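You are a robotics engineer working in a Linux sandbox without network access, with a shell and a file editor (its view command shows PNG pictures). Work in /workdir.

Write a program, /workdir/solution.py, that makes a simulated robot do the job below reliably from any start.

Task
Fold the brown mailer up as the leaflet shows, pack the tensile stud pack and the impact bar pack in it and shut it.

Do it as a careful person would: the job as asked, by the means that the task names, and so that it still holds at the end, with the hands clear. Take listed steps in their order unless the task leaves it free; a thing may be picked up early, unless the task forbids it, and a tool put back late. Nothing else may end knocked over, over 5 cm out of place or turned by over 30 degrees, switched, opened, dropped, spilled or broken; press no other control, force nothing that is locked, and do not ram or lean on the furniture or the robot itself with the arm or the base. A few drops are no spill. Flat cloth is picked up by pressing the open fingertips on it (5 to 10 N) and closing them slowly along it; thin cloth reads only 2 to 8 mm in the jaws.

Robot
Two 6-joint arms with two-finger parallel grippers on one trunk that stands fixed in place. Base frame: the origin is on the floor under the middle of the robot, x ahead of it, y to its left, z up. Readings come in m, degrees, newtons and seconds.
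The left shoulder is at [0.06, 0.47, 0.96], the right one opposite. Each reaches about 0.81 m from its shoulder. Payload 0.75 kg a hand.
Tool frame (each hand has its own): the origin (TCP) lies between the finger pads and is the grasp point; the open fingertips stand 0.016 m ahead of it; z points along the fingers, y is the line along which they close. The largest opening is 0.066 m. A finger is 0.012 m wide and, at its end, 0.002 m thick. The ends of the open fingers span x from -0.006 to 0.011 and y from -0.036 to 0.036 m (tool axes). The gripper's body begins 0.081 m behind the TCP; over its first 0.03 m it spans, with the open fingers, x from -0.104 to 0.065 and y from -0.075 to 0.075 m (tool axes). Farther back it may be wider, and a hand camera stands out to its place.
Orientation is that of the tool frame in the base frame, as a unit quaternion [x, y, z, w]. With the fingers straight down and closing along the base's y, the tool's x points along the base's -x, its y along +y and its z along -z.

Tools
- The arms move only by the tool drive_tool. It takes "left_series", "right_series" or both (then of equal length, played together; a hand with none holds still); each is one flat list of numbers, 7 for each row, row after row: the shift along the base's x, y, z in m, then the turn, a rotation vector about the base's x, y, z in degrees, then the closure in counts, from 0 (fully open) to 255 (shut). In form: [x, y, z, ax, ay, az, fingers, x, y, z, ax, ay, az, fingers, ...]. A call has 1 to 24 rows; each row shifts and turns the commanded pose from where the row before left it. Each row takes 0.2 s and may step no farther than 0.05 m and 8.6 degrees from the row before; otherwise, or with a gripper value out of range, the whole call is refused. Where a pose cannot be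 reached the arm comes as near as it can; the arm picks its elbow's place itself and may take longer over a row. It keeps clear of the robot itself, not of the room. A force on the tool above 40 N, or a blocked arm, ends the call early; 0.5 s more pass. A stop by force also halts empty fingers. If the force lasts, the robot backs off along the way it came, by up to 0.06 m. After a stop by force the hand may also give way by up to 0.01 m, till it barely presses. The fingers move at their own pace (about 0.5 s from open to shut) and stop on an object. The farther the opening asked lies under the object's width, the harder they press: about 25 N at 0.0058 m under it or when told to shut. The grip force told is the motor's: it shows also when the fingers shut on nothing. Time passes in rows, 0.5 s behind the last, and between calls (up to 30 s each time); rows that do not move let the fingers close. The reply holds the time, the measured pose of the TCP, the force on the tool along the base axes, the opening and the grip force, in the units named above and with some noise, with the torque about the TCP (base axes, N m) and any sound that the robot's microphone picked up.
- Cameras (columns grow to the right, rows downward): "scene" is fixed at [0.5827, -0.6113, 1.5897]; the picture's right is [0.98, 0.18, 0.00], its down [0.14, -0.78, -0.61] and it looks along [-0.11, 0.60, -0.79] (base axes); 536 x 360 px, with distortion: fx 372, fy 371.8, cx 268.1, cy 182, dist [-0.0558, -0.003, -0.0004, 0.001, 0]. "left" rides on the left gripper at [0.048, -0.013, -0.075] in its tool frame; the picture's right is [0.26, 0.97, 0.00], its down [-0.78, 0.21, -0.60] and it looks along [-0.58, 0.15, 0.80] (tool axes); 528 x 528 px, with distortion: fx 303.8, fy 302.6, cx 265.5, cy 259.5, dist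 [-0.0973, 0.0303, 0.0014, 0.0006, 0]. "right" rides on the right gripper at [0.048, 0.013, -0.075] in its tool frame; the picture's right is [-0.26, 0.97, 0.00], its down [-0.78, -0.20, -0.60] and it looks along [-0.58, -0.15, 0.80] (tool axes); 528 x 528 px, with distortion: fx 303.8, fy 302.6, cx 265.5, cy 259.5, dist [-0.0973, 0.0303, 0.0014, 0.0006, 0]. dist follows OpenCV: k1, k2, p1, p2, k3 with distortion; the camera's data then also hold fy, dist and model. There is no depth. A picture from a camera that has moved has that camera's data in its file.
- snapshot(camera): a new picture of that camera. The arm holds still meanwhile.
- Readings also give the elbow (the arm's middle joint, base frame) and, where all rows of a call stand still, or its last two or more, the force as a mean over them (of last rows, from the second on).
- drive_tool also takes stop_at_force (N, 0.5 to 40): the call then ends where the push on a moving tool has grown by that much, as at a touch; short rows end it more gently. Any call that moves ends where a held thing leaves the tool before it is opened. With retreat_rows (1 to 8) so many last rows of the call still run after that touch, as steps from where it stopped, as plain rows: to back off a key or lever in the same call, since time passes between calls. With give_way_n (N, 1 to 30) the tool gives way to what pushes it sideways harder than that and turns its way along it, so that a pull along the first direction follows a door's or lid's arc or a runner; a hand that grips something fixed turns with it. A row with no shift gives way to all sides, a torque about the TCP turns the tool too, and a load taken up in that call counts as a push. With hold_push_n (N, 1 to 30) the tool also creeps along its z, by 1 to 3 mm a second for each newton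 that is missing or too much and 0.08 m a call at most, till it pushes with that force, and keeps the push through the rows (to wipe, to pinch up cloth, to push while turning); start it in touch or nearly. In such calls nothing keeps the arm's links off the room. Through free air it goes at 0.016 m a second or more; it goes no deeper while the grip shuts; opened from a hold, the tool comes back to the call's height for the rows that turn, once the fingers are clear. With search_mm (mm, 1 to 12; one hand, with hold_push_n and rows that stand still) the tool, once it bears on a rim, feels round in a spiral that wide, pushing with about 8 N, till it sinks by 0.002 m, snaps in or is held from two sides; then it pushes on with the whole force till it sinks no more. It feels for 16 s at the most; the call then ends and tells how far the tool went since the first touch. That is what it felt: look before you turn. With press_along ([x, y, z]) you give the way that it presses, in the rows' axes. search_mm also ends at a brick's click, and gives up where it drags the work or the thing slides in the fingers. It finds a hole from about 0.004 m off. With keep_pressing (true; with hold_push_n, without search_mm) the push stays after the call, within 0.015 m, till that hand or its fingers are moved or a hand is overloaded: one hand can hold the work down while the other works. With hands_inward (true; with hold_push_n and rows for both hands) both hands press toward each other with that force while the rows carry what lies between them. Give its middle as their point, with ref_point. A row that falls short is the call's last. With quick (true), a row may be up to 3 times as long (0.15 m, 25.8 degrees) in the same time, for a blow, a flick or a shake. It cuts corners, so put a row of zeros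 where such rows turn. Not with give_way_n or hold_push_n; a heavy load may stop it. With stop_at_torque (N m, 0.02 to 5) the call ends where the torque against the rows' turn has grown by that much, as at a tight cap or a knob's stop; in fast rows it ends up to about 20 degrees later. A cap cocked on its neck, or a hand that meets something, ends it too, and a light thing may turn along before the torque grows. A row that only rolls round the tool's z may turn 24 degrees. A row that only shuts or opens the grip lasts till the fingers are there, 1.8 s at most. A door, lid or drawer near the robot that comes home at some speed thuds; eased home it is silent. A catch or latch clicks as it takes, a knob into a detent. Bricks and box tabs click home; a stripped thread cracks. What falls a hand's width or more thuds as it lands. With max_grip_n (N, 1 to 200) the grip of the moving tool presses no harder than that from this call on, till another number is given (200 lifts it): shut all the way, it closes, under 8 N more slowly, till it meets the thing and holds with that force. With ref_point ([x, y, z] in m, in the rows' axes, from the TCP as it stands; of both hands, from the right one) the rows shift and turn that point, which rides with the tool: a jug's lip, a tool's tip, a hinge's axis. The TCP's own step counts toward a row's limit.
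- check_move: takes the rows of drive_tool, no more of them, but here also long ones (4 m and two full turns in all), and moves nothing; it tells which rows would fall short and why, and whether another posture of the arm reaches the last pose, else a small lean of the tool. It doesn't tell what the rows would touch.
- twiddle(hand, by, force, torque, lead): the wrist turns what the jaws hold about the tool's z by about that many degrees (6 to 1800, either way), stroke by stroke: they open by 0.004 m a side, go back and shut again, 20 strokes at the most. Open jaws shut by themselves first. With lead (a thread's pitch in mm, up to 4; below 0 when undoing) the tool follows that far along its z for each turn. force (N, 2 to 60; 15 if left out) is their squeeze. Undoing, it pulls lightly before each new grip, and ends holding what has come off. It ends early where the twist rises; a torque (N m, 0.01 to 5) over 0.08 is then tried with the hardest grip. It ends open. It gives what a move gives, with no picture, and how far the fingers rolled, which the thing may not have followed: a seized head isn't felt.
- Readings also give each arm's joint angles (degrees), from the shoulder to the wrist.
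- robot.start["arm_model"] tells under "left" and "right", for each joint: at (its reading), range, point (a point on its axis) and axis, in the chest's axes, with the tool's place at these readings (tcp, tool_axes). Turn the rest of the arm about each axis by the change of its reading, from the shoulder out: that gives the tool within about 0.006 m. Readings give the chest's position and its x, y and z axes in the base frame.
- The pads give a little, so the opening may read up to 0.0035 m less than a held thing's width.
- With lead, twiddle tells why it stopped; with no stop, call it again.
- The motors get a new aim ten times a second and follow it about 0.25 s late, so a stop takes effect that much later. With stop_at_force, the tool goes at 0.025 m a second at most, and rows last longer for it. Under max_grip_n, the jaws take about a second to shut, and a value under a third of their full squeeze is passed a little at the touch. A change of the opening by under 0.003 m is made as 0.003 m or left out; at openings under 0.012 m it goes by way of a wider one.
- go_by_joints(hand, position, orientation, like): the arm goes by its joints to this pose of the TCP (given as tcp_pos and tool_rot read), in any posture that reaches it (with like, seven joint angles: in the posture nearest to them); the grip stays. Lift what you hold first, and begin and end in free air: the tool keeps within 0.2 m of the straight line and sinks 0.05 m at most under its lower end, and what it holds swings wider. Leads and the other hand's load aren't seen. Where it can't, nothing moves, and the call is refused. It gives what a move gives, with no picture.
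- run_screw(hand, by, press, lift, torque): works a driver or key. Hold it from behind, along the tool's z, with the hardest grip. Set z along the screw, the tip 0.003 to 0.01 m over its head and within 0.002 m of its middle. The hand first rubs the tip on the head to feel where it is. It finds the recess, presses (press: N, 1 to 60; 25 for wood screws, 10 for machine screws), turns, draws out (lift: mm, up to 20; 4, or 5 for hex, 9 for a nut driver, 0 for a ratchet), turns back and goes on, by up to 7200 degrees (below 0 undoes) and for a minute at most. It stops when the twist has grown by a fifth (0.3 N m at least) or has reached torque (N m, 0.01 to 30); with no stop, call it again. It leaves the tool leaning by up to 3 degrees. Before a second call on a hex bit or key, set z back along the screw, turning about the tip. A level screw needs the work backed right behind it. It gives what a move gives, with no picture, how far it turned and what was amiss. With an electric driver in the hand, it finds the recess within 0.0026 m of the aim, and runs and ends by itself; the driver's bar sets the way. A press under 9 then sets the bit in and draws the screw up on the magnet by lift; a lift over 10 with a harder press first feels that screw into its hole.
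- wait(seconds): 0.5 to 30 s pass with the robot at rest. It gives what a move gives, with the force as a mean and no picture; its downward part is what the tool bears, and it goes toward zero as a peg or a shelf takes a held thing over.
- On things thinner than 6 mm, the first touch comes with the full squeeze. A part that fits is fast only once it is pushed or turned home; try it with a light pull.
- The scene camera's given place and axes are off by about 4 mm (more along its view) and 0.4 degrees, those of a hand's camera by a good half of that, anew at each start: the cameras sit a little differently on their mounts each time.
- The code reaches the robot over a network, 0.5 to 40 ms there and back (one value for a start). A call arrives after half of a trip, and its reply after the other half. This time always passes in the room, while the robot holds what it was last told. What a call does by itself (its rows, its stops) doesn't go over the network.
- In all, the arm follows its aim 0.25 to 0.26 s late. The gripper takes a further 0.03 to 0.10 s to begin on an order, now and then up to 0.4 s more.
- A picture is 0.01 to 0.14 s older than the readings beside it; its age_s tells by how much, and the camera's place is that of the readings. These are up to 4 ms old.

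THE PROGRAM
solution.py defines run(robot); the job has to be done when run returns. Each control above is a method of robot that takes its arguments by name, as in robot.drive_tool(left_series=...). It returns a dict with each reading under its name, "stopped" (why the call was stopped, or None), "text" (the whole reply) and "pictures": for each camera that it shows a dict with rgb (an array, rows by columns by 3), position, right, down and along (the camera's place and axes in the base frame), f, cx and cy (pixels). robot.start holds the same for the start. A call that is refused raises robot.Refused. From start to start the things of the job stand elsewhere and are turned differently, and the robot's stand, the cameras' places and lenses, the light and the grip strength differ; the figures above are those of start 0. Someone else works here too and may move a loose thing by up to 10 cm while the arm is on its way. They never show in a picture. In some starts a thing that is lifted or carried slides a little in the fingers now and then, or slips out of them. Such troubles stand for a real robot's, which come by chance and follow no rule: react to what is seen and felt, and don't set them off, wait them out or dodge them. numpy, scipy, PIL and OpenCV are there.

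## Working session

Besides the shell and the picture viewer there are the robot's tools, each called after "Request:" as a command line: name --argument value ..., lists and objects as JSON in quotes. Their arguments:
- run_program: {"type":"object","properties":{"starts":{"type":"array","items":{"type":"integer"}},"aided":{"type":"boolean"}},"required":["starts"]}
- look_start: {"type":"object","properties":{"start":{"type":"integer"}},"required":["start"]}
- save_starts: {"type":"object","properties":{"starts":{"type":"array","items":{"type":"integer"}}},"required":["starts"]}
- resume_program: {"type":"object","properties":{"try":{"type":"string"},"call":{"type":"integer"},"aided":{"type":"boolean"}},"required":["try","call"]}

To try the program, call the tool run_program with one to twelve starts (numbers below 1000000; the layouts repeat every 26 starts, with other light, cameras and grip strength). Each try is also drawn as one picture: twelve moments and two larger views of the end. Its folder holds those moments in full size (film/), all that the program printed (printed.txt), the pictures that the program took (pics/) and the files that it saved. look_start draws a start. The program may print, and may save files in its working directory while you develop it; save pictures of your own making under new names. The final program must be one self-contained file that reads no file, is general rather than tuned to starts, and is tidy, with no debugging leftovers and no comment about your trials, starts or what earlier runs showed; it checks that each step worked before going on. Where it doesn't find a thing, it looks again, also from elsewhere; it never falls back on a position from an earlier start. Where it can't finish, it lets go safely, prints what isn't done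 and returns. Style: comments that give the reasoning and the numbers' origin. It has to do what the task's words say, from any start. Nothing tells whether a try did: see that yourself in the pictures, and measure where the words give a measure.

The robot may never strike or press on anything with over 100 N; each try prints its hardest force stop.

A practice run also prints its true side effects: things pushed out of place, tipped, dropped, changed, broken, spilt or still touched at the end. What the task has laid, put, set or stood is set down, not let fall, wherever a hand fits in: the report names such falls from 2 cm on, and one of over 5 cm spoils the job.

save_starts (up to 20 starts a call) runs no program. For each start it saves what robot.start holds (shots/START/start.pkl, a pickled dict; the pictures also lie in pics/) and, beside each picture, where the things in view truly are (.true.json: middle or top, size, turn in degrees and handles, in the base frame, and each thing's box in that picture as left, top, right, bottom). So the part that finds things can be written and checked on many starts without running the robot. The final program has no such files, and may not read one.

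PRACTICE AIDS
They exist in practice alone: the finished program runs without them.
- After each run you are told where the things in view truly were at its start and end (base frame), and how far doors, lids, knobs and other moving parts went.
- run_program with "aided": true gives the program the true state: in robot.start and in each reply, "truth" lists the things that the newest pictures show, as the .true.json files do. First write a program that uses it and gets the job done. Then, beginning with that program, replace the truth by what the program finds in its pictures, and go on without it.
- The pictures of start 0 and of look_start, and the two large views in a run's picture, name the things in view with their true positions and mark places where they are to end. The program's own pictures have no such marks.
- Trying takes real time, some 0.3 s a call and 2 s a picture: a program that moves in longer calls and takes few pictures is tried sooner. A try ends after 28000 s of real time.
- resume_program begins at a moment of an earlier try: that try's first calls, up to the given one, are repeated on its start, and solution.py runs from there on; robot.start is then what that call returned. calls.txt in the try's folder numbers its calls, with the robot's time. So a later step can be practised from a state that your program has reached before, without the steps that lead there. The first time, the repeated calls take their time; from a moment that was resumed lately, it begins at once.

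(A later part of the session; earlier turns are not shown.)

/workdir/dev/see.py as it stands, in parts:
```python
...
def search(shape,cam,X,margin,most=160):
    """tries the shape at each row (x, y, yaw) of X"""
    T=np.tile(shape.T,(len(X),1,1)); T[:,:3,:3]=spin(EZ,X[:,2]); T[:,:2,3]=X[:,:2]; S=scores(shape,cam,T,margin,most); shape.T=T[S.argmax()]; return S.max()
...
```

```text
truly, at the end (base frame, m): brown mailer left wall top middle [0.369, 0.132, 0.801], turned to 79.9 degrees (shut 90.0, open 0.0); brown mailer left outer wall middle [0.369, 0.135, 0.771], turned to 89.6 degrees (shut 90.0, open 0.0); brown mailer left lid wing middle [0.369, 0.124, 0.776], turned to 89.0 degrees (shut 90.0, open 0.0); brown mailer left inner wall middle [0.369, 0.128, 0.773], turned to 99.3 degrees (shut 90.0, open 0.0); brown mailer right wall top middle [0.384, -0.058, 0.801], turned to 80.3 degrees (shut 90.0, open 0.0); brown mailer lid middle [0.377, 0.037, 0.798], turned to 91.0 degrees (shut 90.0, open 0.0); brown mailer right outer wall middle [0.384, -0.061, 0.771], turned to 89.6 degrees (shut 90.0, open 0.0); brown mailer right inner wall middle [0.384, -0.054, 0.773], turned to 99.0 degrees (shut 90.0, open 0.0); brown mailer right lid wing middle [0.383, -0.05, 0.776], turned to 89.0 degrees (shut 90.0, open 0.0); brown mailer front wall middle [0.315, 0.032, 0.771], turned to 89.2 degrees (shut 90.0, open 0.0); brown mailer tuck flap middle [0.318, 0.032, 0.77], turned to 88.6 degrees (shut 90.0, open 0.0); brown mailer back wall middle [0.437, 0.042, 0.771], turned to 91.2 degrees (shut 90.0, open 0.0); mailer leaflet middle [0.669, 0.338, 0.873], turned -60.0 degrees; dispatch board middle [0.635, -0.193, 0.744], turned -17.0 degrees
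truly, parts that move: brown mailer right front ear turns from 90 (shut) to 0 (open) degrees: -0 at the start, -21.6 to 149.8 on the way, 89.5 at the end; brown mailer right inner wall turns from 90 (shut) to 0 (open) degrees: 0 at the start, 0 to 109.9 on the way, 99 at the end; brown mailer right wall top turns from 90 (shut) to 0 (open) degrees: 0 at the start, 0 to 98.8 on the way, 80.3 at the end; brown mailer right outer wall turns from 90 (shut) to 0 (open) degrees: 0 at the start, 0 to 90.4 on the way, 89.6 at the end; brown mailer left outer wall turns from 90 (shut) to 0 (open) degrees: 0 at the start, 0 to 90.5 on the way, 89.6 at the end; brown mailer left front ear turns from 90 (shut) to 0 (open) degrees: -0 at the start, -21.6 to 154.7 on the way, 89.5 at the end; brown mailer left wall top turns from 90 (shut) to 0 (open) degrees: 0 at the start, 0 to 98.2 on the way, 79.9 at the end; brown mailer left inner wall turns from 90 (shut) to 0 (open) degrees: 0 at the start, -0.1 to 108.9 on the way, 99.3 at the end
The mailer is folded, packed and shut.

start 239: the program ran to its end; ended at 1710 s after 857 calls; force stops 0; side effects: none; picture: runs/119_start239/film.png
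truly, at the start (base frame, m): brown mailer middle [0.304, 0.164, 0.741], turned -46.0 degrees; tensile stud pack middle [0.616, -0.078, 0.756], turned -97.0 degrees; brown mailer inside top [0.307, 0.167, 0.743], turned -46.0 degrees; impact bar pack middle [0.521, -0.067, 0.756], turned -97.0 degrees; brown mailer back wall middle [0.37, 0.227, 0.741], turned to -0.0 degrees (shut 90.0, open 0.0); brown mailer left back ear middle [0.285, 0.314, 0.741], turned to 0.0 degrees (shut 90.0, open 0.0); brown mailer lid middle [0.435, 0.288, 0.741], turned to -0.0 degrees (shut 90.0, open 0.0); brown mailer left lid wing middle [0.361, 0.368, 0.741], turned to 0.0 degrees (shut 90.0, open 0.0); brown mailer left outer wall middle [0.216, 0.257, 0.741], turned to 0.0 degrees (shut 90.0, open 0.0); brown mailer right back ear middle [0.454, 0.137, 0.741], turned to 0.0 degrees (shut 90.0, open 0.0); brown mailer left wall top middle [0.194, 0.281, 0.741], turned to 0.0 degrees (shut 90.0, open 0.0); brown mailer right lid wing middle [0.511, 0.21, 0.741], turned to 0.0 degrees (shut 90.0, open 0.0); brown mailer right outer wall middle [0.392, 0.071, 0.741], turned to 0.0 degrees (shut 90.0, open 0.0); brown mailer front wall middle [0.238, 0.101, 0.741], turned to 0.0 degrees (shut 90.0, open 0.0); brown mailer tuck flap middle [0.497, 0.347, 0.741], turned to -0.0 degrees (shut 90.0, open 0.0); brown mailer left inner wall middle [0.171, 0.304, 0.741], turned to 0.0 degrees (shut 90.0, open 0.0)
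truly, at the end (base frame, m): brown mailer left wall top middle [0.367, 0.152, 0.801], turned to 80.4 degrees (shut 90.0, open 0.0); brown mailer left outer wall middle [0.366, 0.155, 0.771], turned to 89.6 degrees (shut 90.0, open 0.0); brown mailer left lid wing middle [0.367, 0.144, 0.776], turned to 89.0 degrees (shut 90.0, open 0.0); brown mailer left inner wall middle [0.367, 0.148, 0.773], turned to 98.8 degrees (shut 90.0, open 0.0); brown mailer lid middle [0.376, 0.057, 0.798], turned to 91.0 degrees (shut 90.0, open 0.0); brown mailer right wall top middle [0.386, -0.037, 0.801], turned to 80.7 degrees (shut 90.0, open 0.0); brown mailer front wall middle [0.314, 0.051, 0.771], turned to 89.2 degrees (shut 90.0, open 0.0); brown mailer tuck flap middle [0.317, 0.051, 0.77], turned to 88.6 degrees (shut 90.0, open 0.0); brown mailer back wall middle [0.437, 0.064, 0.771], turned to 91.3 degrees (shut 90.0, open 0.0); brown mailer right outer wall middle [0.386, -0.041, 0.771], turned to 89.6 degrees (shut 90.0, open 0.0); brown mailer right inner wall middle [0.385, -0.034, 0.773], turned to 98.5 degrees (shut 90.0, open 0.0); mailer leaflet middle [0.633, 0.448, 0.873], turned -47.0 degrees; dispatch board middle [0.572, -0.103, 0.744], turned -90.0 degrees
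truly, parts that move: brown mailer back wall turns from 90 (shut) to 0 (open) degrees: -0 at the start, -0 to 145.2 on the way, 91.3 at the end; brown mailer left back ear turns from 90 (shut) to 0 (open) degrees: 0 at the start, -24.1 to 152.7 on the way, 89.6 at the end; brown mailer lid turns from 90 (shut) to 0 (open) degrees: -0 at the start, -39.5 to 91 on the way, 91 at the end; brown mailer left lid wing turns from 90 (shut) to 0 (open) degrees: 0 at the start, 0 to 92 on the way, 89 at the end; brown mailer left outer wall turns from 90 (shut) to 0 (open) degrees: 0 at the start, 0 to 90.4 on the way, 89.6 at the end; brown mailer right back ear turns from 90 (shut) to 0 (open) degrees: 0 at the start, -24.1 to 149.8 on the way, 89.6 at the end; brown mailer left wall top turns from 90 (shut) to 0 (open) degrees: 0 at the start, -0.9 to 98.3 on the way, 80.4 at the end; brown mailer right lid wing turns from 90 (shut) to 0 (open) degrees: 0 at the start, -6.5 to 92.7 on the way, 89 at the end
The mailer is folded, packed and shut.

start 240: the program ran to its end; ended at 1571 s after 803 calls; force stops 0; side effects: none; picture: runs/119_start240/film.png
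truly, at the start (base frame, m): brown mailer middle [0.348, 0.091, 0.741], turned -61.0 degrees; tensile stud pack middle [0.665, -0.106, 0.756], turned -123.0 degrees; brown mailer inside top [0.351, 0.093, 0.743], turned -61.0 degrees; impact bar pack middle [0.584, -0.054, 0.756], turned -123.0 degrees; brown mailer left outer wall middle [0.286, 0.203, 0.741], turned to 0.0 degrees (shut 90.0, open 0.0); brown mailer back wall middle [0.427, 0.135, 0.741], turned to -0.0 degrees (shut 90.0, open 0.0); brown mailer front wall middle [0.268, 0.047, 0.741], turned to 0.0 degrees (shut 90.0, open 0.0); brown mailer left wall top middle [0.27, 0.231, 0.741], turned to 0.0 degrees (shut 90.0, open 0.0); brown mailer left back ear middle [0.367, 0.241, 0.741], turned to 0.0 degrees (shut 90.0, open 0.0); brown mailer left front ear middle [0.21, 0.154, 0.741], turned to -0.0 degrees (shut 90.0, open 0.0); brown mailer left inner wall middle [0.254, 0.26, 0.741], turned to 0.0 degrees (shut 90.0, open 0.0); brown mailer right outer wall middle [0.41, -0.021, 0.741], turned to 0.0 degrees (shut 90.0, open 0.0); brown mailer lid middle [0.506, 0.178, 0.741], turned to -0.0 degrees (shut 90.0, open 0.0); brown mailer left lid wing middle [0.454, 0.274, 0.741], turned to 0.0 degrees (shut 90.0, open 0.0); brown mailer right back ear middle [0.486, 0.027, 0.741], turned to 0.0 degrees (shut 90.0, open 0.0); brown mailer right front ear middle [0.329, -0.06, 0.741], turned to -0.0 degrees (shut 90.0, open 0.0)
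truly, at the end (base frame, m): brown mailer left wall top middle [0.363, 0.149, 0.801], turned to 80.4 degrees (shut 90.0, open 0.0); brown mailer left outer wall middle [0.363, 0.153, 0.771], turned to 89.6 degrees (shut 90.0, open 0.0); brown mailer left lid wing middle [0.364, 0.142, 0.776], turned to 89.0 degrees (shut 90.0, open 0.0); brown mailer left inner wall middle [0.364, 0.146, 0.773], turned to 98.8 degrees (shut 90.0, open 0.0); brown mailer lid middle [0.374, 0.055, 0.798], turned to 91.0 degrees (shut 90.0, open 0.0); brown mailer right wall top middle [0.383, -0.04, 0.801], turned to 80.1 degrees (shut 90.0, open 0.0); brown mailer front wall middle [0.312, 0.048, 0.771], turned to 89.2 degrees (shut 90.0, open 0.0); brown mailer tuck flap middle [0.315, 0.049, 0.77], turned to 88.5 degrees (shut 90.0, open 0.0); brown mailer back wall middle [0.434, 0.061, 0.771], turned to 91.2 degrees (shut 90.0, open 0.0); brown mailer right outer wall middle [0.383, -0.043, 0.771], turned to 89.6 degrees (shut 90.0, open 0.0); brown mailer right inner wall middle [0.383, -0.036, 0.773], turned to 99.1 degrees (shut 90.0, open 0.0); mailer leaflet middle [0.648, 0.442, 0.873], turned -62.0 degrees
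truly, parts that move: brown mailer left outer wall turns from 90 (shut) to 0 (open) degrees: 0 at the start, 0 to 90.5 on the way, 89.6 at the end; brown mailer back wall turns from 90 (shut) to 0 (open) degrees: -0 at the start, -0 to 146.5 on the way, 91.2 at the end; brown mailer front wall turns from 90 (shut) to 0 (open) degrees: 0 at the start, 0 to 142.3 on the way, 89.2 at the end; brown mailer left wall top turns from 90 (shut) to 0 (open) degrees: 0 at the start, -0.1 to 98.2 on the way, 80.4 at the end; brown mailer left back ear turns from 90 (shut) to 0 (open) degrees: 0 at the start, -27.9 to 153.8 on the way, 89.6 at the end; brown mailer left front ear turns from 90 (shut) to 0 (open) degrees: -0 at the start, -15.6 to 156.9 on the way, 89.5 at the end; brown mailer left inner wall turns from 90 (shut) to 0 (open) degrees: 0 at the start, -0.2 to 108.8 on the way, 98.8 at the end; brown mailer right outer wall turns from 90 (shut) to 0 (open) degrees: 0 at the start, 0 to 90.4 on the way, 89.6 at the end
The mailer is folded, packed and shut.

start 241: the program ran to its end; ended at 1733 s after 883 calls; force stops 0; side effects: none; picture: runs/119_start241/film.png
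truly, at the start (base frame, m): brown mailer middle [0.298, 0.138, 0.741], turned -23.0 degrees; tensile stud pack middle [0.596, -0.137, 0.756], turned -166.0 degrees; brown mailer inside top [0.299, 0.142, 0.743], turned -23.0 degrees; impact bar pack middle [0.573, -0.044, 0.756], turned -166.0 degrees; brown mailer back wall middle [0.333, 0.222, 0.741], turned to -0.0 degrees (shut 90.0, open 0.0); brown mailer lid middle [0.368, 0.304, 0.741], turned to -0.0 degrees (shut 90.0, open 0.0); brown mailer right back ear middle [0.445, 0.173, 0.741], turned to 0.0 degrees (shut 90.0, open 0.0); brown mailer right lid wing middle [0.469, 0.263, 0.741], turned to 0.0 degrees (shut 90.0, open 0.0); brown mailer left back ear middle [0.22, 0.268, 0.741], turned to 0.0 degrees (shut 90.0, open 0.0); brown mailer left lid wing middle [0.268, 0.348, 0.741], turned to 0.0 degrees (shut 90.0, open 0.0); brown mailer tuck flap middle [0.401, 0.383, 0.741], turned to -0.0 degrees (shut 90.0, open 0.0); brown mailer right outer wall middle [0.416, 0.088, 0.741], turned to 0.0 degrees (shut 90.0, open 0.0); brown mailer left outer wall middle [0.18, 0.188, 0.741], turned to 0.0 degrees (shut 90.0, open 0.0); brown mailer right wall top middle [0.446, 0.075, 0.741], turned to 0.0 degrees (shut 90.0, open 0.0); brown mailer front wall middle [0.262, 0.054, 0.741], turned to 0.0 degrees (shut 90.0, open 0.0); brown mailer right inner wall middle [0.476, 0.063, 0.741], turned to 0.0 degrees (shut 90.0, open 0.0)
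truly, at the end (base frame, m): brown mailer left wall top middle [0.37, 0.149, 0.801], turned to 80.9 degrees (shut 90.0, open 0.0); brown mailer left outer wall middle [0.369, 0.152, 0.771], turned to 89.6 degrees (shut 90.0, open 0.0); brown mailer left lid wing middle [0.37, 0.141, 0.776], turned to 89.0 degrees (shut 90.0, open 0.0); brown mailer left inner wall middle [0.37, 0.145, 0.773], turned to 98.3 degrees (shut 90.0, open 0.0); brown mailer lid middle [0.379, 0.054, 0.798], turned to 90.9 degrees (shut 90.0, open 0.0); brown mailer right wall top middle [0.388, -0.041, 0.801], turned to 80.3 degrees (shut 90.0, open 0.0); brown mailer front wall middle [0.317, 0.048, 0.771], turned to 89.1 degrees (shut 90.0, open 0.0); brown mailer right outer wall middle [0.388, -0.044, 0.771], turned to 89.6 degrees (shut 90.0, open 0.0); brown mailer back wall middle [0.439, 0.06, 0.771], turned to 91.3 degrees (shut 90.0, open 0.0); mailer leaflet middle [0.57, 0.499, 0.873], turned -34.0 degrees; brown mailer right inner wall middle [0.388, -0.037, 0.773], turned to 98.9 degrees (shut 90.0, open 0.0); brown mailer right lid wing middle [0.387, -0.033, 0.776], turned to 89.0 degrees (shut 90.0, open 0.0); dispatch board middle [0.584, -0.09, 0.744], turned -166.0 degrees
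truly, parts that move: brown mailer back wall turns from 90 (shut) to 0 (open) degrees: -0 at the start, -0 to 146.9 on the way, 91.3 at the end; brown mailer lid turns from 90 (shut) to 0 (open) degrees: -0 at the start, -45 to 90.9 on the way, 90.9 at the end; brown mailer right back ear turns from 90 (shut) to 0 (open) degrees: 0 at the start, -27.9 to 152.2 on the way, 89.6 at the end; brown mailer right lid wing turns from 90 (shut) to 0 (open) degrees: 0 at the start, 0 to 92.2 on the way, 89 at the end; brown mailer left back ear turns from 90 (shut) to 0 (open) degrees: 0 at the start, -27.9 to 153.6 on the way, 89.6 at the end; brown mailer left lid wing turns from 90 (shut) to 0 (open) degrees: 0 at the start, 0 to 92.3 on the way, 89 at the end; brown mailer tuck flap turns from 90 (shut) to 0 (open) degrees: -0 at the start, -0.3 to 114.7 on the way, 88.6 at the end; brown mailer right outer wall turns from 90 (shut) to 0 (open) degrees: 0 at the start, 0 to 90.5 on the way, 89.6 at the end
The mailer is folded, packed and shut.

start 242: the program ran to its end; ended at 1559 s after 751 calls; force stops 0; side effects: none; picture: runs/119_start242/film.png
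truly, at the start (base frame, m): brown mailer middle [0.317, 0.075, 0.741], turned -27.0 degrees; tensile stud pack middle [0.583, -0.206, 0.756], turned 89.0 degrees; brown mailer inside top [0.319, 0.079, 0.743], turned -27.0 degrees; impact bar pack middle [0.679, -0.208, 0.756], turned 89.0 degrees; brown mailer back wall middle [0.359, 0.156, 0.741], turned to -0.0 degrees (shut 90.0, open 0.0); brown mailer right outer wall middle [0.431, 0.017, 0.741], turned to 0.0 degrees (shut 90.0, open 0.0); brown mailer front wall middle [0.275, -0.005, 0.741], turned to 0.0 degrees (shut 90.0, open 0.0); brown mailer right back ear middle [0.467, 0.099, 0.741], turned to 0.0 degrees (shut 90.0, open 0.0); brown mailer left outer wall middle [0.203, 0.134, 0.741], turned to 0.0 degrees (shut 90.0, open 0.0); brown mailer left back ear middle [0.25, 0.211, 0.741], turned to 0.0 degrees (shut 90.0, open 0.0); brown mailer right wall top middle [0.46, 0.001, 0.741], turned to 0.0 degrees (shut 90.0, open 0.0); brown mailer lid middle [0.4, 0.236, 0.741], turned to -0.0 degrees (shut 90.0, open 0.0); brown mailer right front ear middle [0.384, -0.061, 0.741], turned to -0.0 degrees (shut 90.0, open 0.0); brown mailer left wall top middle [0.174, 0.149, 0.741], turned to 0.0 degrees (shut 90.0, open 0.0); brown mailer right lid wing middle [0.497, 0.187, 0.741], turned to 0.0 degrees (shut 90.0, open 0.0); brown mailer left front ear middle [0.167, 0.052, 0.741], turned to -0.0 degrees (shut 90.0, open 0.0)
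truly, at the end (base frame, m): brown mailer left wall top middle [0.377, 0.145, 0.801], turned to 80.0 degrees (shut 90.0, open 0.0); brown mailer left outer wall middle [0.377, 0.149, 0.771], turned to 89.6 degrees (shut 90.0, open 0.0); brown mailer left lid wing middle [0.378, 0.138, 0.776], turned to 89.0 degrees (shut 90.0, open 0.0); brown mailer left inner wall middle [0.377, 0.142, 0.773], turned to 99.2 degrees (shut 90.0, open 0.0); brown mailer lid middle [0.387, 0.051, 0.798], turned to 90.9 degrees (shut 90.0, open 0.0); brown mailer right wall top middle [0.396, -0.044, 0.801], turned to 80.2 degrees (shut 90.0, open 0.0); brown mailer front wall middle [0.325, 0.044, 0.771], turned to 89.1 degrees (shut 90.0, open 0.0); brown mailer tuck flap middle [0.328, 0.045, 0.77], turned to 88.6 degrees (shut 90.0, open 0.0); brown mailer right outer wall middle [0.396, -0.047, 0.771], turned to 89.6 degrees (shut 90.0, open 0.0); brown mailer right inner wall middle [0.396, -0.04, 0.773], turned to 99.0 degrees (shut 90.0, open 0.0); brown mailer back wall middle [0.447, 0.057, 0.771], turned to 91.3 degrees (shut 90.0, open 0.0); mailer leaflet middle [0.642, 0.376, 0.873], turned -55.0 degrees; dispatch board middle [0.631, -0.207, 0.744], turned 89.0 degrees
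truly, parts that move: brown mailer back wall turns from 90 (shut) to 0 (open) degrees: -0 at the start, -0 to 145.5 on the way, 91.3 at the end; brown mailer right outer wall turns from 90 (shut) to 0 (open) degrees: 0 at the start, 0 to 90.4 on the way, 89.6 at the end; brown mailer front wall turns from 90 (shut) to 0 (open) degrees: 0 at the start, 0 to 141.8 on the way, 89.1 at the end; brown mailer right back ear turns from 90 (shut) to 0 (open) degrees: 0 at the start, -25.4 to 149.7 on the way, 89.6 at the end; brown mailer left outer wall turns from 90 (shut) to 0 (open) degrees: 0 at the start, 0 to 90.4 on the way, 89.6 at the end; brown mailer left back ear turns from 90 (shut) to 0 (open) degrees: 0 at the start, -25.4 to 152 on the way, 89.6 at the end; brown mailer right wall top turns from 90 (shut) to 0 (open) degrees: 0 at the start, -1.1 to 98.2 on the way, 80.2 at the end; brown mailer lid turns from 90 (shut) to 0 (open) degrees: -0 at the start, -43 to 91 on the way, 90.9 at the end
The mailer is folded, packed and shut.

start 243: the program ran to its end; ended at 1563 s after 768 calls; force stops 0; side effects: none; picture: runs/119_start243/film.png
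truly, at the start (base frame, m): brown mailer middle [0.37, 0.032, 0.741], turned -33.0 degrees; tensile stud pack middle [0.682, -0.182, 0.756], turned -24.0 degrees; brown mailer inside top [0.372, 0.035, 0.743], turned -33.0 degrees; impact bar pack middle [0.644, -0.27, 0.756], turned -24.0 degrees; brown mailer left outer wall middle [0.263, 0.101, 0.741], turned to 0.0 degrees (shut 90.0, open 0.0); brown mailer back wall middle [0.42, 0.109, 0.741], turned to -0.0 degrees (shut 90.0, open 0.0); brown mailer left back ear middle [0.316, 0.174, 0.741], turned to 0.0 degrees (shut 90.0, open 0.0); brown mailer left wall top middle [0.235, 0.119, 0.741], turned to 0.0 degrees (shut 90.0, open 0.0); brown mailer front wall middle [0.321, -0.044, 0.741], turned to 0.0 degrees (shut 90.0, open 0.0); brown mailer left front ear middle [0.219, 0.023, 0.741], turned to -0.0 degrees (shut 90.0, open 0.0); brown mailer left inner wall middle [0.208, 0.137, 0.741], turned to 0.0 degrees (shut 90.0, open 0.0); brown mailer lid middle [0.468, 0.184, 0.741], turned to 0.0 degrees (shut 90.0, open 0.0); brown mailer left lid wing middle [0.377, 0.244, 0.741], turned to 0.0 degrees (shut 90.0, open 0.0); brown mailer right outer wall middle [0.478, -0.037, 0.741], turned to 0.0 degrees (shut 90.0, open 0.0); brown mailer right back ear middle [0.522, 0.041, 0.741], turned to 0.0 degrees (shut 90.0, open 0.0); dispatch board middle [0.663, -0.226, 0.744], turned -24.0 degrees
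truly, at the end (base frame, m): brown mailer left wall top middle [0.368, 0.14, 0.801], turned to 79.9 degrees (shut 90.0, open 0.0); brown mailer left outer wall middle [0.368, 0.143, 0.771], turned to 89.6 degrees (shut 90.0, open 0.0); brown mailer left lid wing middle [0.369, 0.132, 0.776], turned to 89.0 degrees (shut 90.0, open 0.0); brown mailer left inner wall middle [0.369, 0.136, 0.773], turned to 99.3 degrees (shut 90.0, open 0.0); brown mailer right wall top middle [0.391, -0.05, 0.801], turned to 80.3 degrees (shut 90.0, open 0.0); brown mailer lid middle [0.38, 0.045, 0.798], turned to 91.0 degrees (shut 90.0, open 0.0); brown mailer right outer wall middle [0.391, -0.053, 0.771], turned to 89.6 degrees (shut 90.0, open 0.0); brown mailer right inner wall middle [0.39, -0.046, 0.773], turned to 98.9 degrees (shut 90.0, open 0.0); brown mailer right lid wing middle [0.39, -0.042, 0.776], turned to 89.0 degrees (shut 90.0, open 0.0); brown mailer front wall middle [0.318, 0.038, 0.771], turned to 89.2 degrees (shut 90.0, open 0.0); brown mailer back wall middle [0.44, 0.052, 0.771], turned to 91.3 degrees (shut 90.0, open 0.0); dispatch board middle [0.663, -0.226, 0.744], turned -24.0 degrees
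truly, parts that move: brown mailer left outer wall turns from 90 (shut) to 0 (open) degrees: 0 at the start, 0 to 90.4 on the way, 89.6 at the end; brown mailer back wall turns from 90 (shut) to 0 (open) degrees: -0 at the start, -0 to 146.4 on the way, 91.3 at the end; brown mailer left back ear turns from 90 (shut) to 0 (open) degrees: 0 at the start, -27.7 to 151.2 on the way, 89.6 at the end; brown mailer left wall top turns from 90 (shut) to 0 (open) degrees: 0 at the start, 0 to 98.2 on the way, 79.9 at the end; brown mailer front wall turns from 90 (shut) to 0 (open) degrees: 0 at the start, 0 to 144.6 on the way, 89.2 at the end; brown mailer left front ear turns from 90 (shut) to 0 (open) degrees: -0 at the start, -21.7 to 154.8 on the way, 89.5 at the end; brown mailer left inner wall turns from 90 (shut) to 0 (open) degrees: 0 at the start, 0 to 109.3 on the way, 99.3 at the end; brown mailer lid turns from 90 (shut) to 0 (open) degrees: 0 at the start, -37.3 to 91 on the way, 91 at the end
The mailer is folded, packed and shut.

start 244: the program ran to its end; ended at 1586 s after 789 calls; force stops 0; side effects: none; picture: runs/119_start244/film.png
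truly, at the start (base frame, m): brown mailer middle [0.34, 0.02, 0.741], turned -8.0 degrees; tensile stud pack middle [0.594, -0.153, 0.756], turned 65.0 degrees; brown mailer inside top [0.34, 0.024, 0.743], turned -8.0 degrees; impact bar pack middle [0.681, -0.193, 0.756], turned 65.0 degrees; brown mailer back wall middle [0.352, 0.111, 0.741], turned to -0.0 degrees (shut 90.0, open 0.0); brown mailer lid middle [0.364, 0.199, 0.741], turned to -0.0 degrees (shut 90.0, open 0.0); brown mailer right back ear middle [0.473, 0.093, 0.741], turned to 0.0 degrees (shut 90.0, open 0.0); brown mailer right lid wing middle [0.472, 0.186, 0.741], turned to 0.0 degrees (shut 90.0, open 0.0); brown mailer tuck flap middle [0.375, 0.284, 0.741], turned to -0.0 degrees (shut 90.0, open 0.0); brown mailer right outer wall middle [0.466, 0.003, 0.741], turned to 0.0 degrees (shut 90.0, open 0.0); brown mailer left lid wing middle [0.256, 0.215, 0.741], turned to 0.0 degrees (shut 90.0, open 0.0); brown mailer left back ear middle [0.23, 0.126, 0.741], turned to 0.0 degrees (shut 90.0, open 0.0); brown mailer right wall top middle [0.499, -0.001, 0.741], turned to 0.0 degrees (shut 90.0, open 0.0); brown mailer right inner wall middle [0.531, -0.006, 0.741], turned to 0.0 degrees (shut 90.0, open 0.0); brown mailer left outer wall middle [0.213, 0.038, 0.741], turned to 0.0 degrees (shut 90.0, open 0.0); brown mailer front wall middle [0.327, -0.07, 0.741], turned to 0.0 degrees (shut 90.0, open 0.0)
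truly, at the end (base frame, m): brown mailer left wall top middle [0.358, 0.139, 0.801], turned to 79.9 degrees (shut 90.0, open 0.0); brown mailer left outer wall middle [0.358, 0.142, 0.771], turned to 89.6 degrees (shut 90.0, open 0.0); brown mailer left lid wing middle [0.359, 0.131, 0.776], turned to 89.0 degrees (shut 90.0, open 0.0); brown mailer left inner wall middle [0.358, 0.135, 0.773], turned to 99.3 degrees (shut 90.0, open 0.0); brown mailer right wall top middle [0.373, -0.051, 0.801], turned to 80.1 degrees (shut 90.0, open 0.0); brown mailer lid middle [0.366, 0.044, 0.798], turned to 90.9 degrees (shut 90.0, open 0.0); brown mailer right outer wall middle [0.373, -0.054, 0.771], turned to 89.6 degrees (shut 90.0, open 0.0); brown mailer right inner wall middle [0.372, -0.047, 0.773], turned to 99.1 degrees (shut 90.0, open 0.0); brown mailer front wall middle [0.304, 0.039, 0.771], turned to 89.1 degrees (shut 90.0, open 0.0); brown mailer tuck flap middle [0.307, 0.04, 0.77], turned to 88.6 degrees (shut 90.0, open 0.0); brown mailer back wall middle [0.426, 0.049, 0.771], turned to 91.3 degrees (shut 90.0, open 0.0); mailer leaflet middle [0.707, 0.352, 0.873], turned -61.0 degrees; dispatch board middle [0.637, -0.173, 0.744], turned 65.0 degrees
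truly, parts that move: brown mailer back wall turns from 90 (shut) to 0 (open) degrees: -0 at the start, -0 to 145.7 on the way, 91.3 at the end; brown mailer lid turns from 90 (shut) to 0 (open) degrees: -0 at the start, -38.5 to 90.9 on the way, 90.9 at the end; brown mailer right back ear turns from 90 (shut) to 0 (open) degrees: 0 at the start, -25.1 to 148.3 on the way, 89.6 at the end; brown mailer right lid wing turns from 90 (shut) to 0 (open) degrees: 0 at the start, 0 to 91.2 on the way, 88.9 at the end; brown mailer tuck flap turns from 90 (shut) to 0 (open) degrees: -0 at the start, -0 to 118.7 on the way, 88.6 at the end; brown mailer right outer wall turns from 90 (shut) to 0 (open) degrees: 0 at the start, 0 to 90.4 on the way, 89.6 at the end; brown mailer left lid wing turns from 90 (shut) to 0 (open) degrees: 0 at the start, -0.5 to 93 on the way, 89 at the end; brown mailer left back ear turns from 90 (shut) to 0 (open) degrees: 0 at the start, -25.1 to 151.1 on the way, 89.6 at the end
The mailer is folded, packed and shut.
```

```bash
cd /workdir && python dev/inside.py view/inside119.png runs/119_*; for d in runs/118_* runs/119_*; do echo "$d $(grep -c -i 'left the tool' $d/calls.txt) $(md5sum < $d/solution.py | cut -c1-8)"; done; grep -v "drive_tool$\|snapshot$" runs/119_start241/calls.txt | head
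```

```text
runs/118_start245 0 244c324f
runs/118_start246 0 244c324f
runs/118_start247 0 244c324f
runs/118_start248 0 244c324f
runs/118_start249 0 244c324f
runs/118_start250 0 244c324f
runs/118_start251 0 244c324f
runs/118_start253 0 244c324f
runs/118_start254 0 244c324f
runs/118_start255 0 244c324f
runs/118_start256 0 244c324f
runs/118_start257 0 244c324f
runs/119_start233 0 244c324f
runs/119_start234 0 244c324f
runs/119_start235 0 244c324f
runs/119_start236 0 244c324f
runs/119_start237 0 244c324f
runs/119_start238 0 244c324f
runs/119_start239 0 244c324f
runs/119_start240 0 244c324f
runs/119_start241 0 244c324f
runs/119_start242 0 244c324f
runs/119_start243 0 244c324f
runs/119_start244 0 244c324f
1 0.8 s go_by_joints
2 1.6 s go_by_joints
6 12.0 s wait
10 19.4 s wait
14 26.7 s wait
17 31.5 s wait
21 39.8 s wait
26 53.8 s wait
30 61.9 s wait
33 66.7 s wait
```

View /workdir/view/inside119.png

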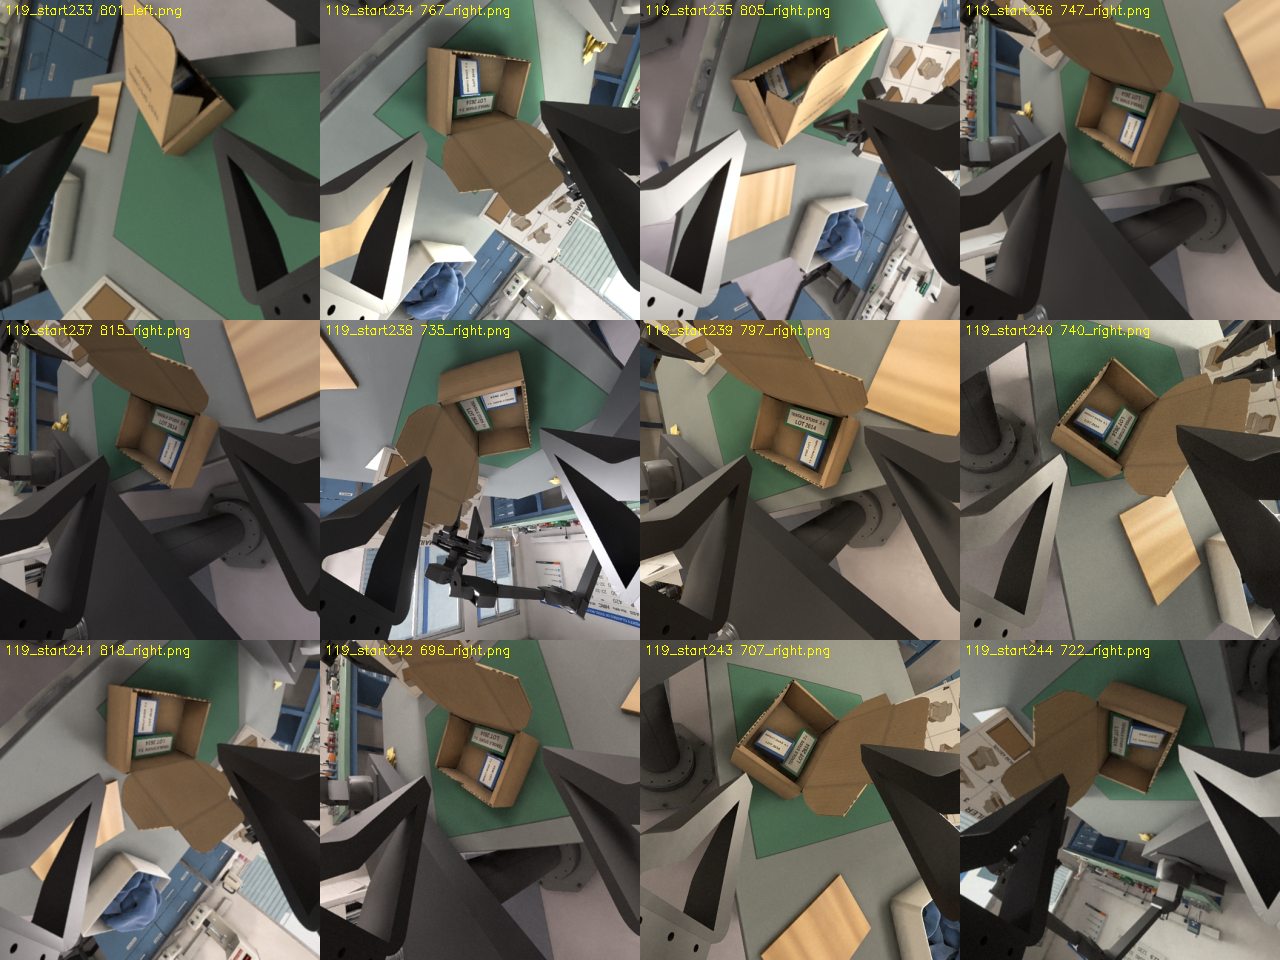

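```bash
cd /workdir && python - <<'E'
import glob,re,cv2,numpy as np
rows=[]
for d,last in (('runs/119_start233',801),('runs/119_start235',805)):
    fs=sorted((f for f in glob.glob(d+'/pics/*_right.png')),key=lambda f:int(re.search(r'/(\d+)_r',f).group(1)))
    fs=[f for f in fs if int(re.search(r'/(\d+)_r',f).group(1))<last][-5:-1]
    row=[]
    for f in fs:
        t=cv2.resize(cv2.imread(f),(320,320),interpolation=cv2.INTER_AREA); cv2.putText(t,f[5:],(4,14),0,.42,(0,255,255),1); row.append(t)
    rows.append(np.hstack(row))
cv2.imwrite('view/inside119b.png',np.vstack(rows))
E
```

```text
(no output)
```

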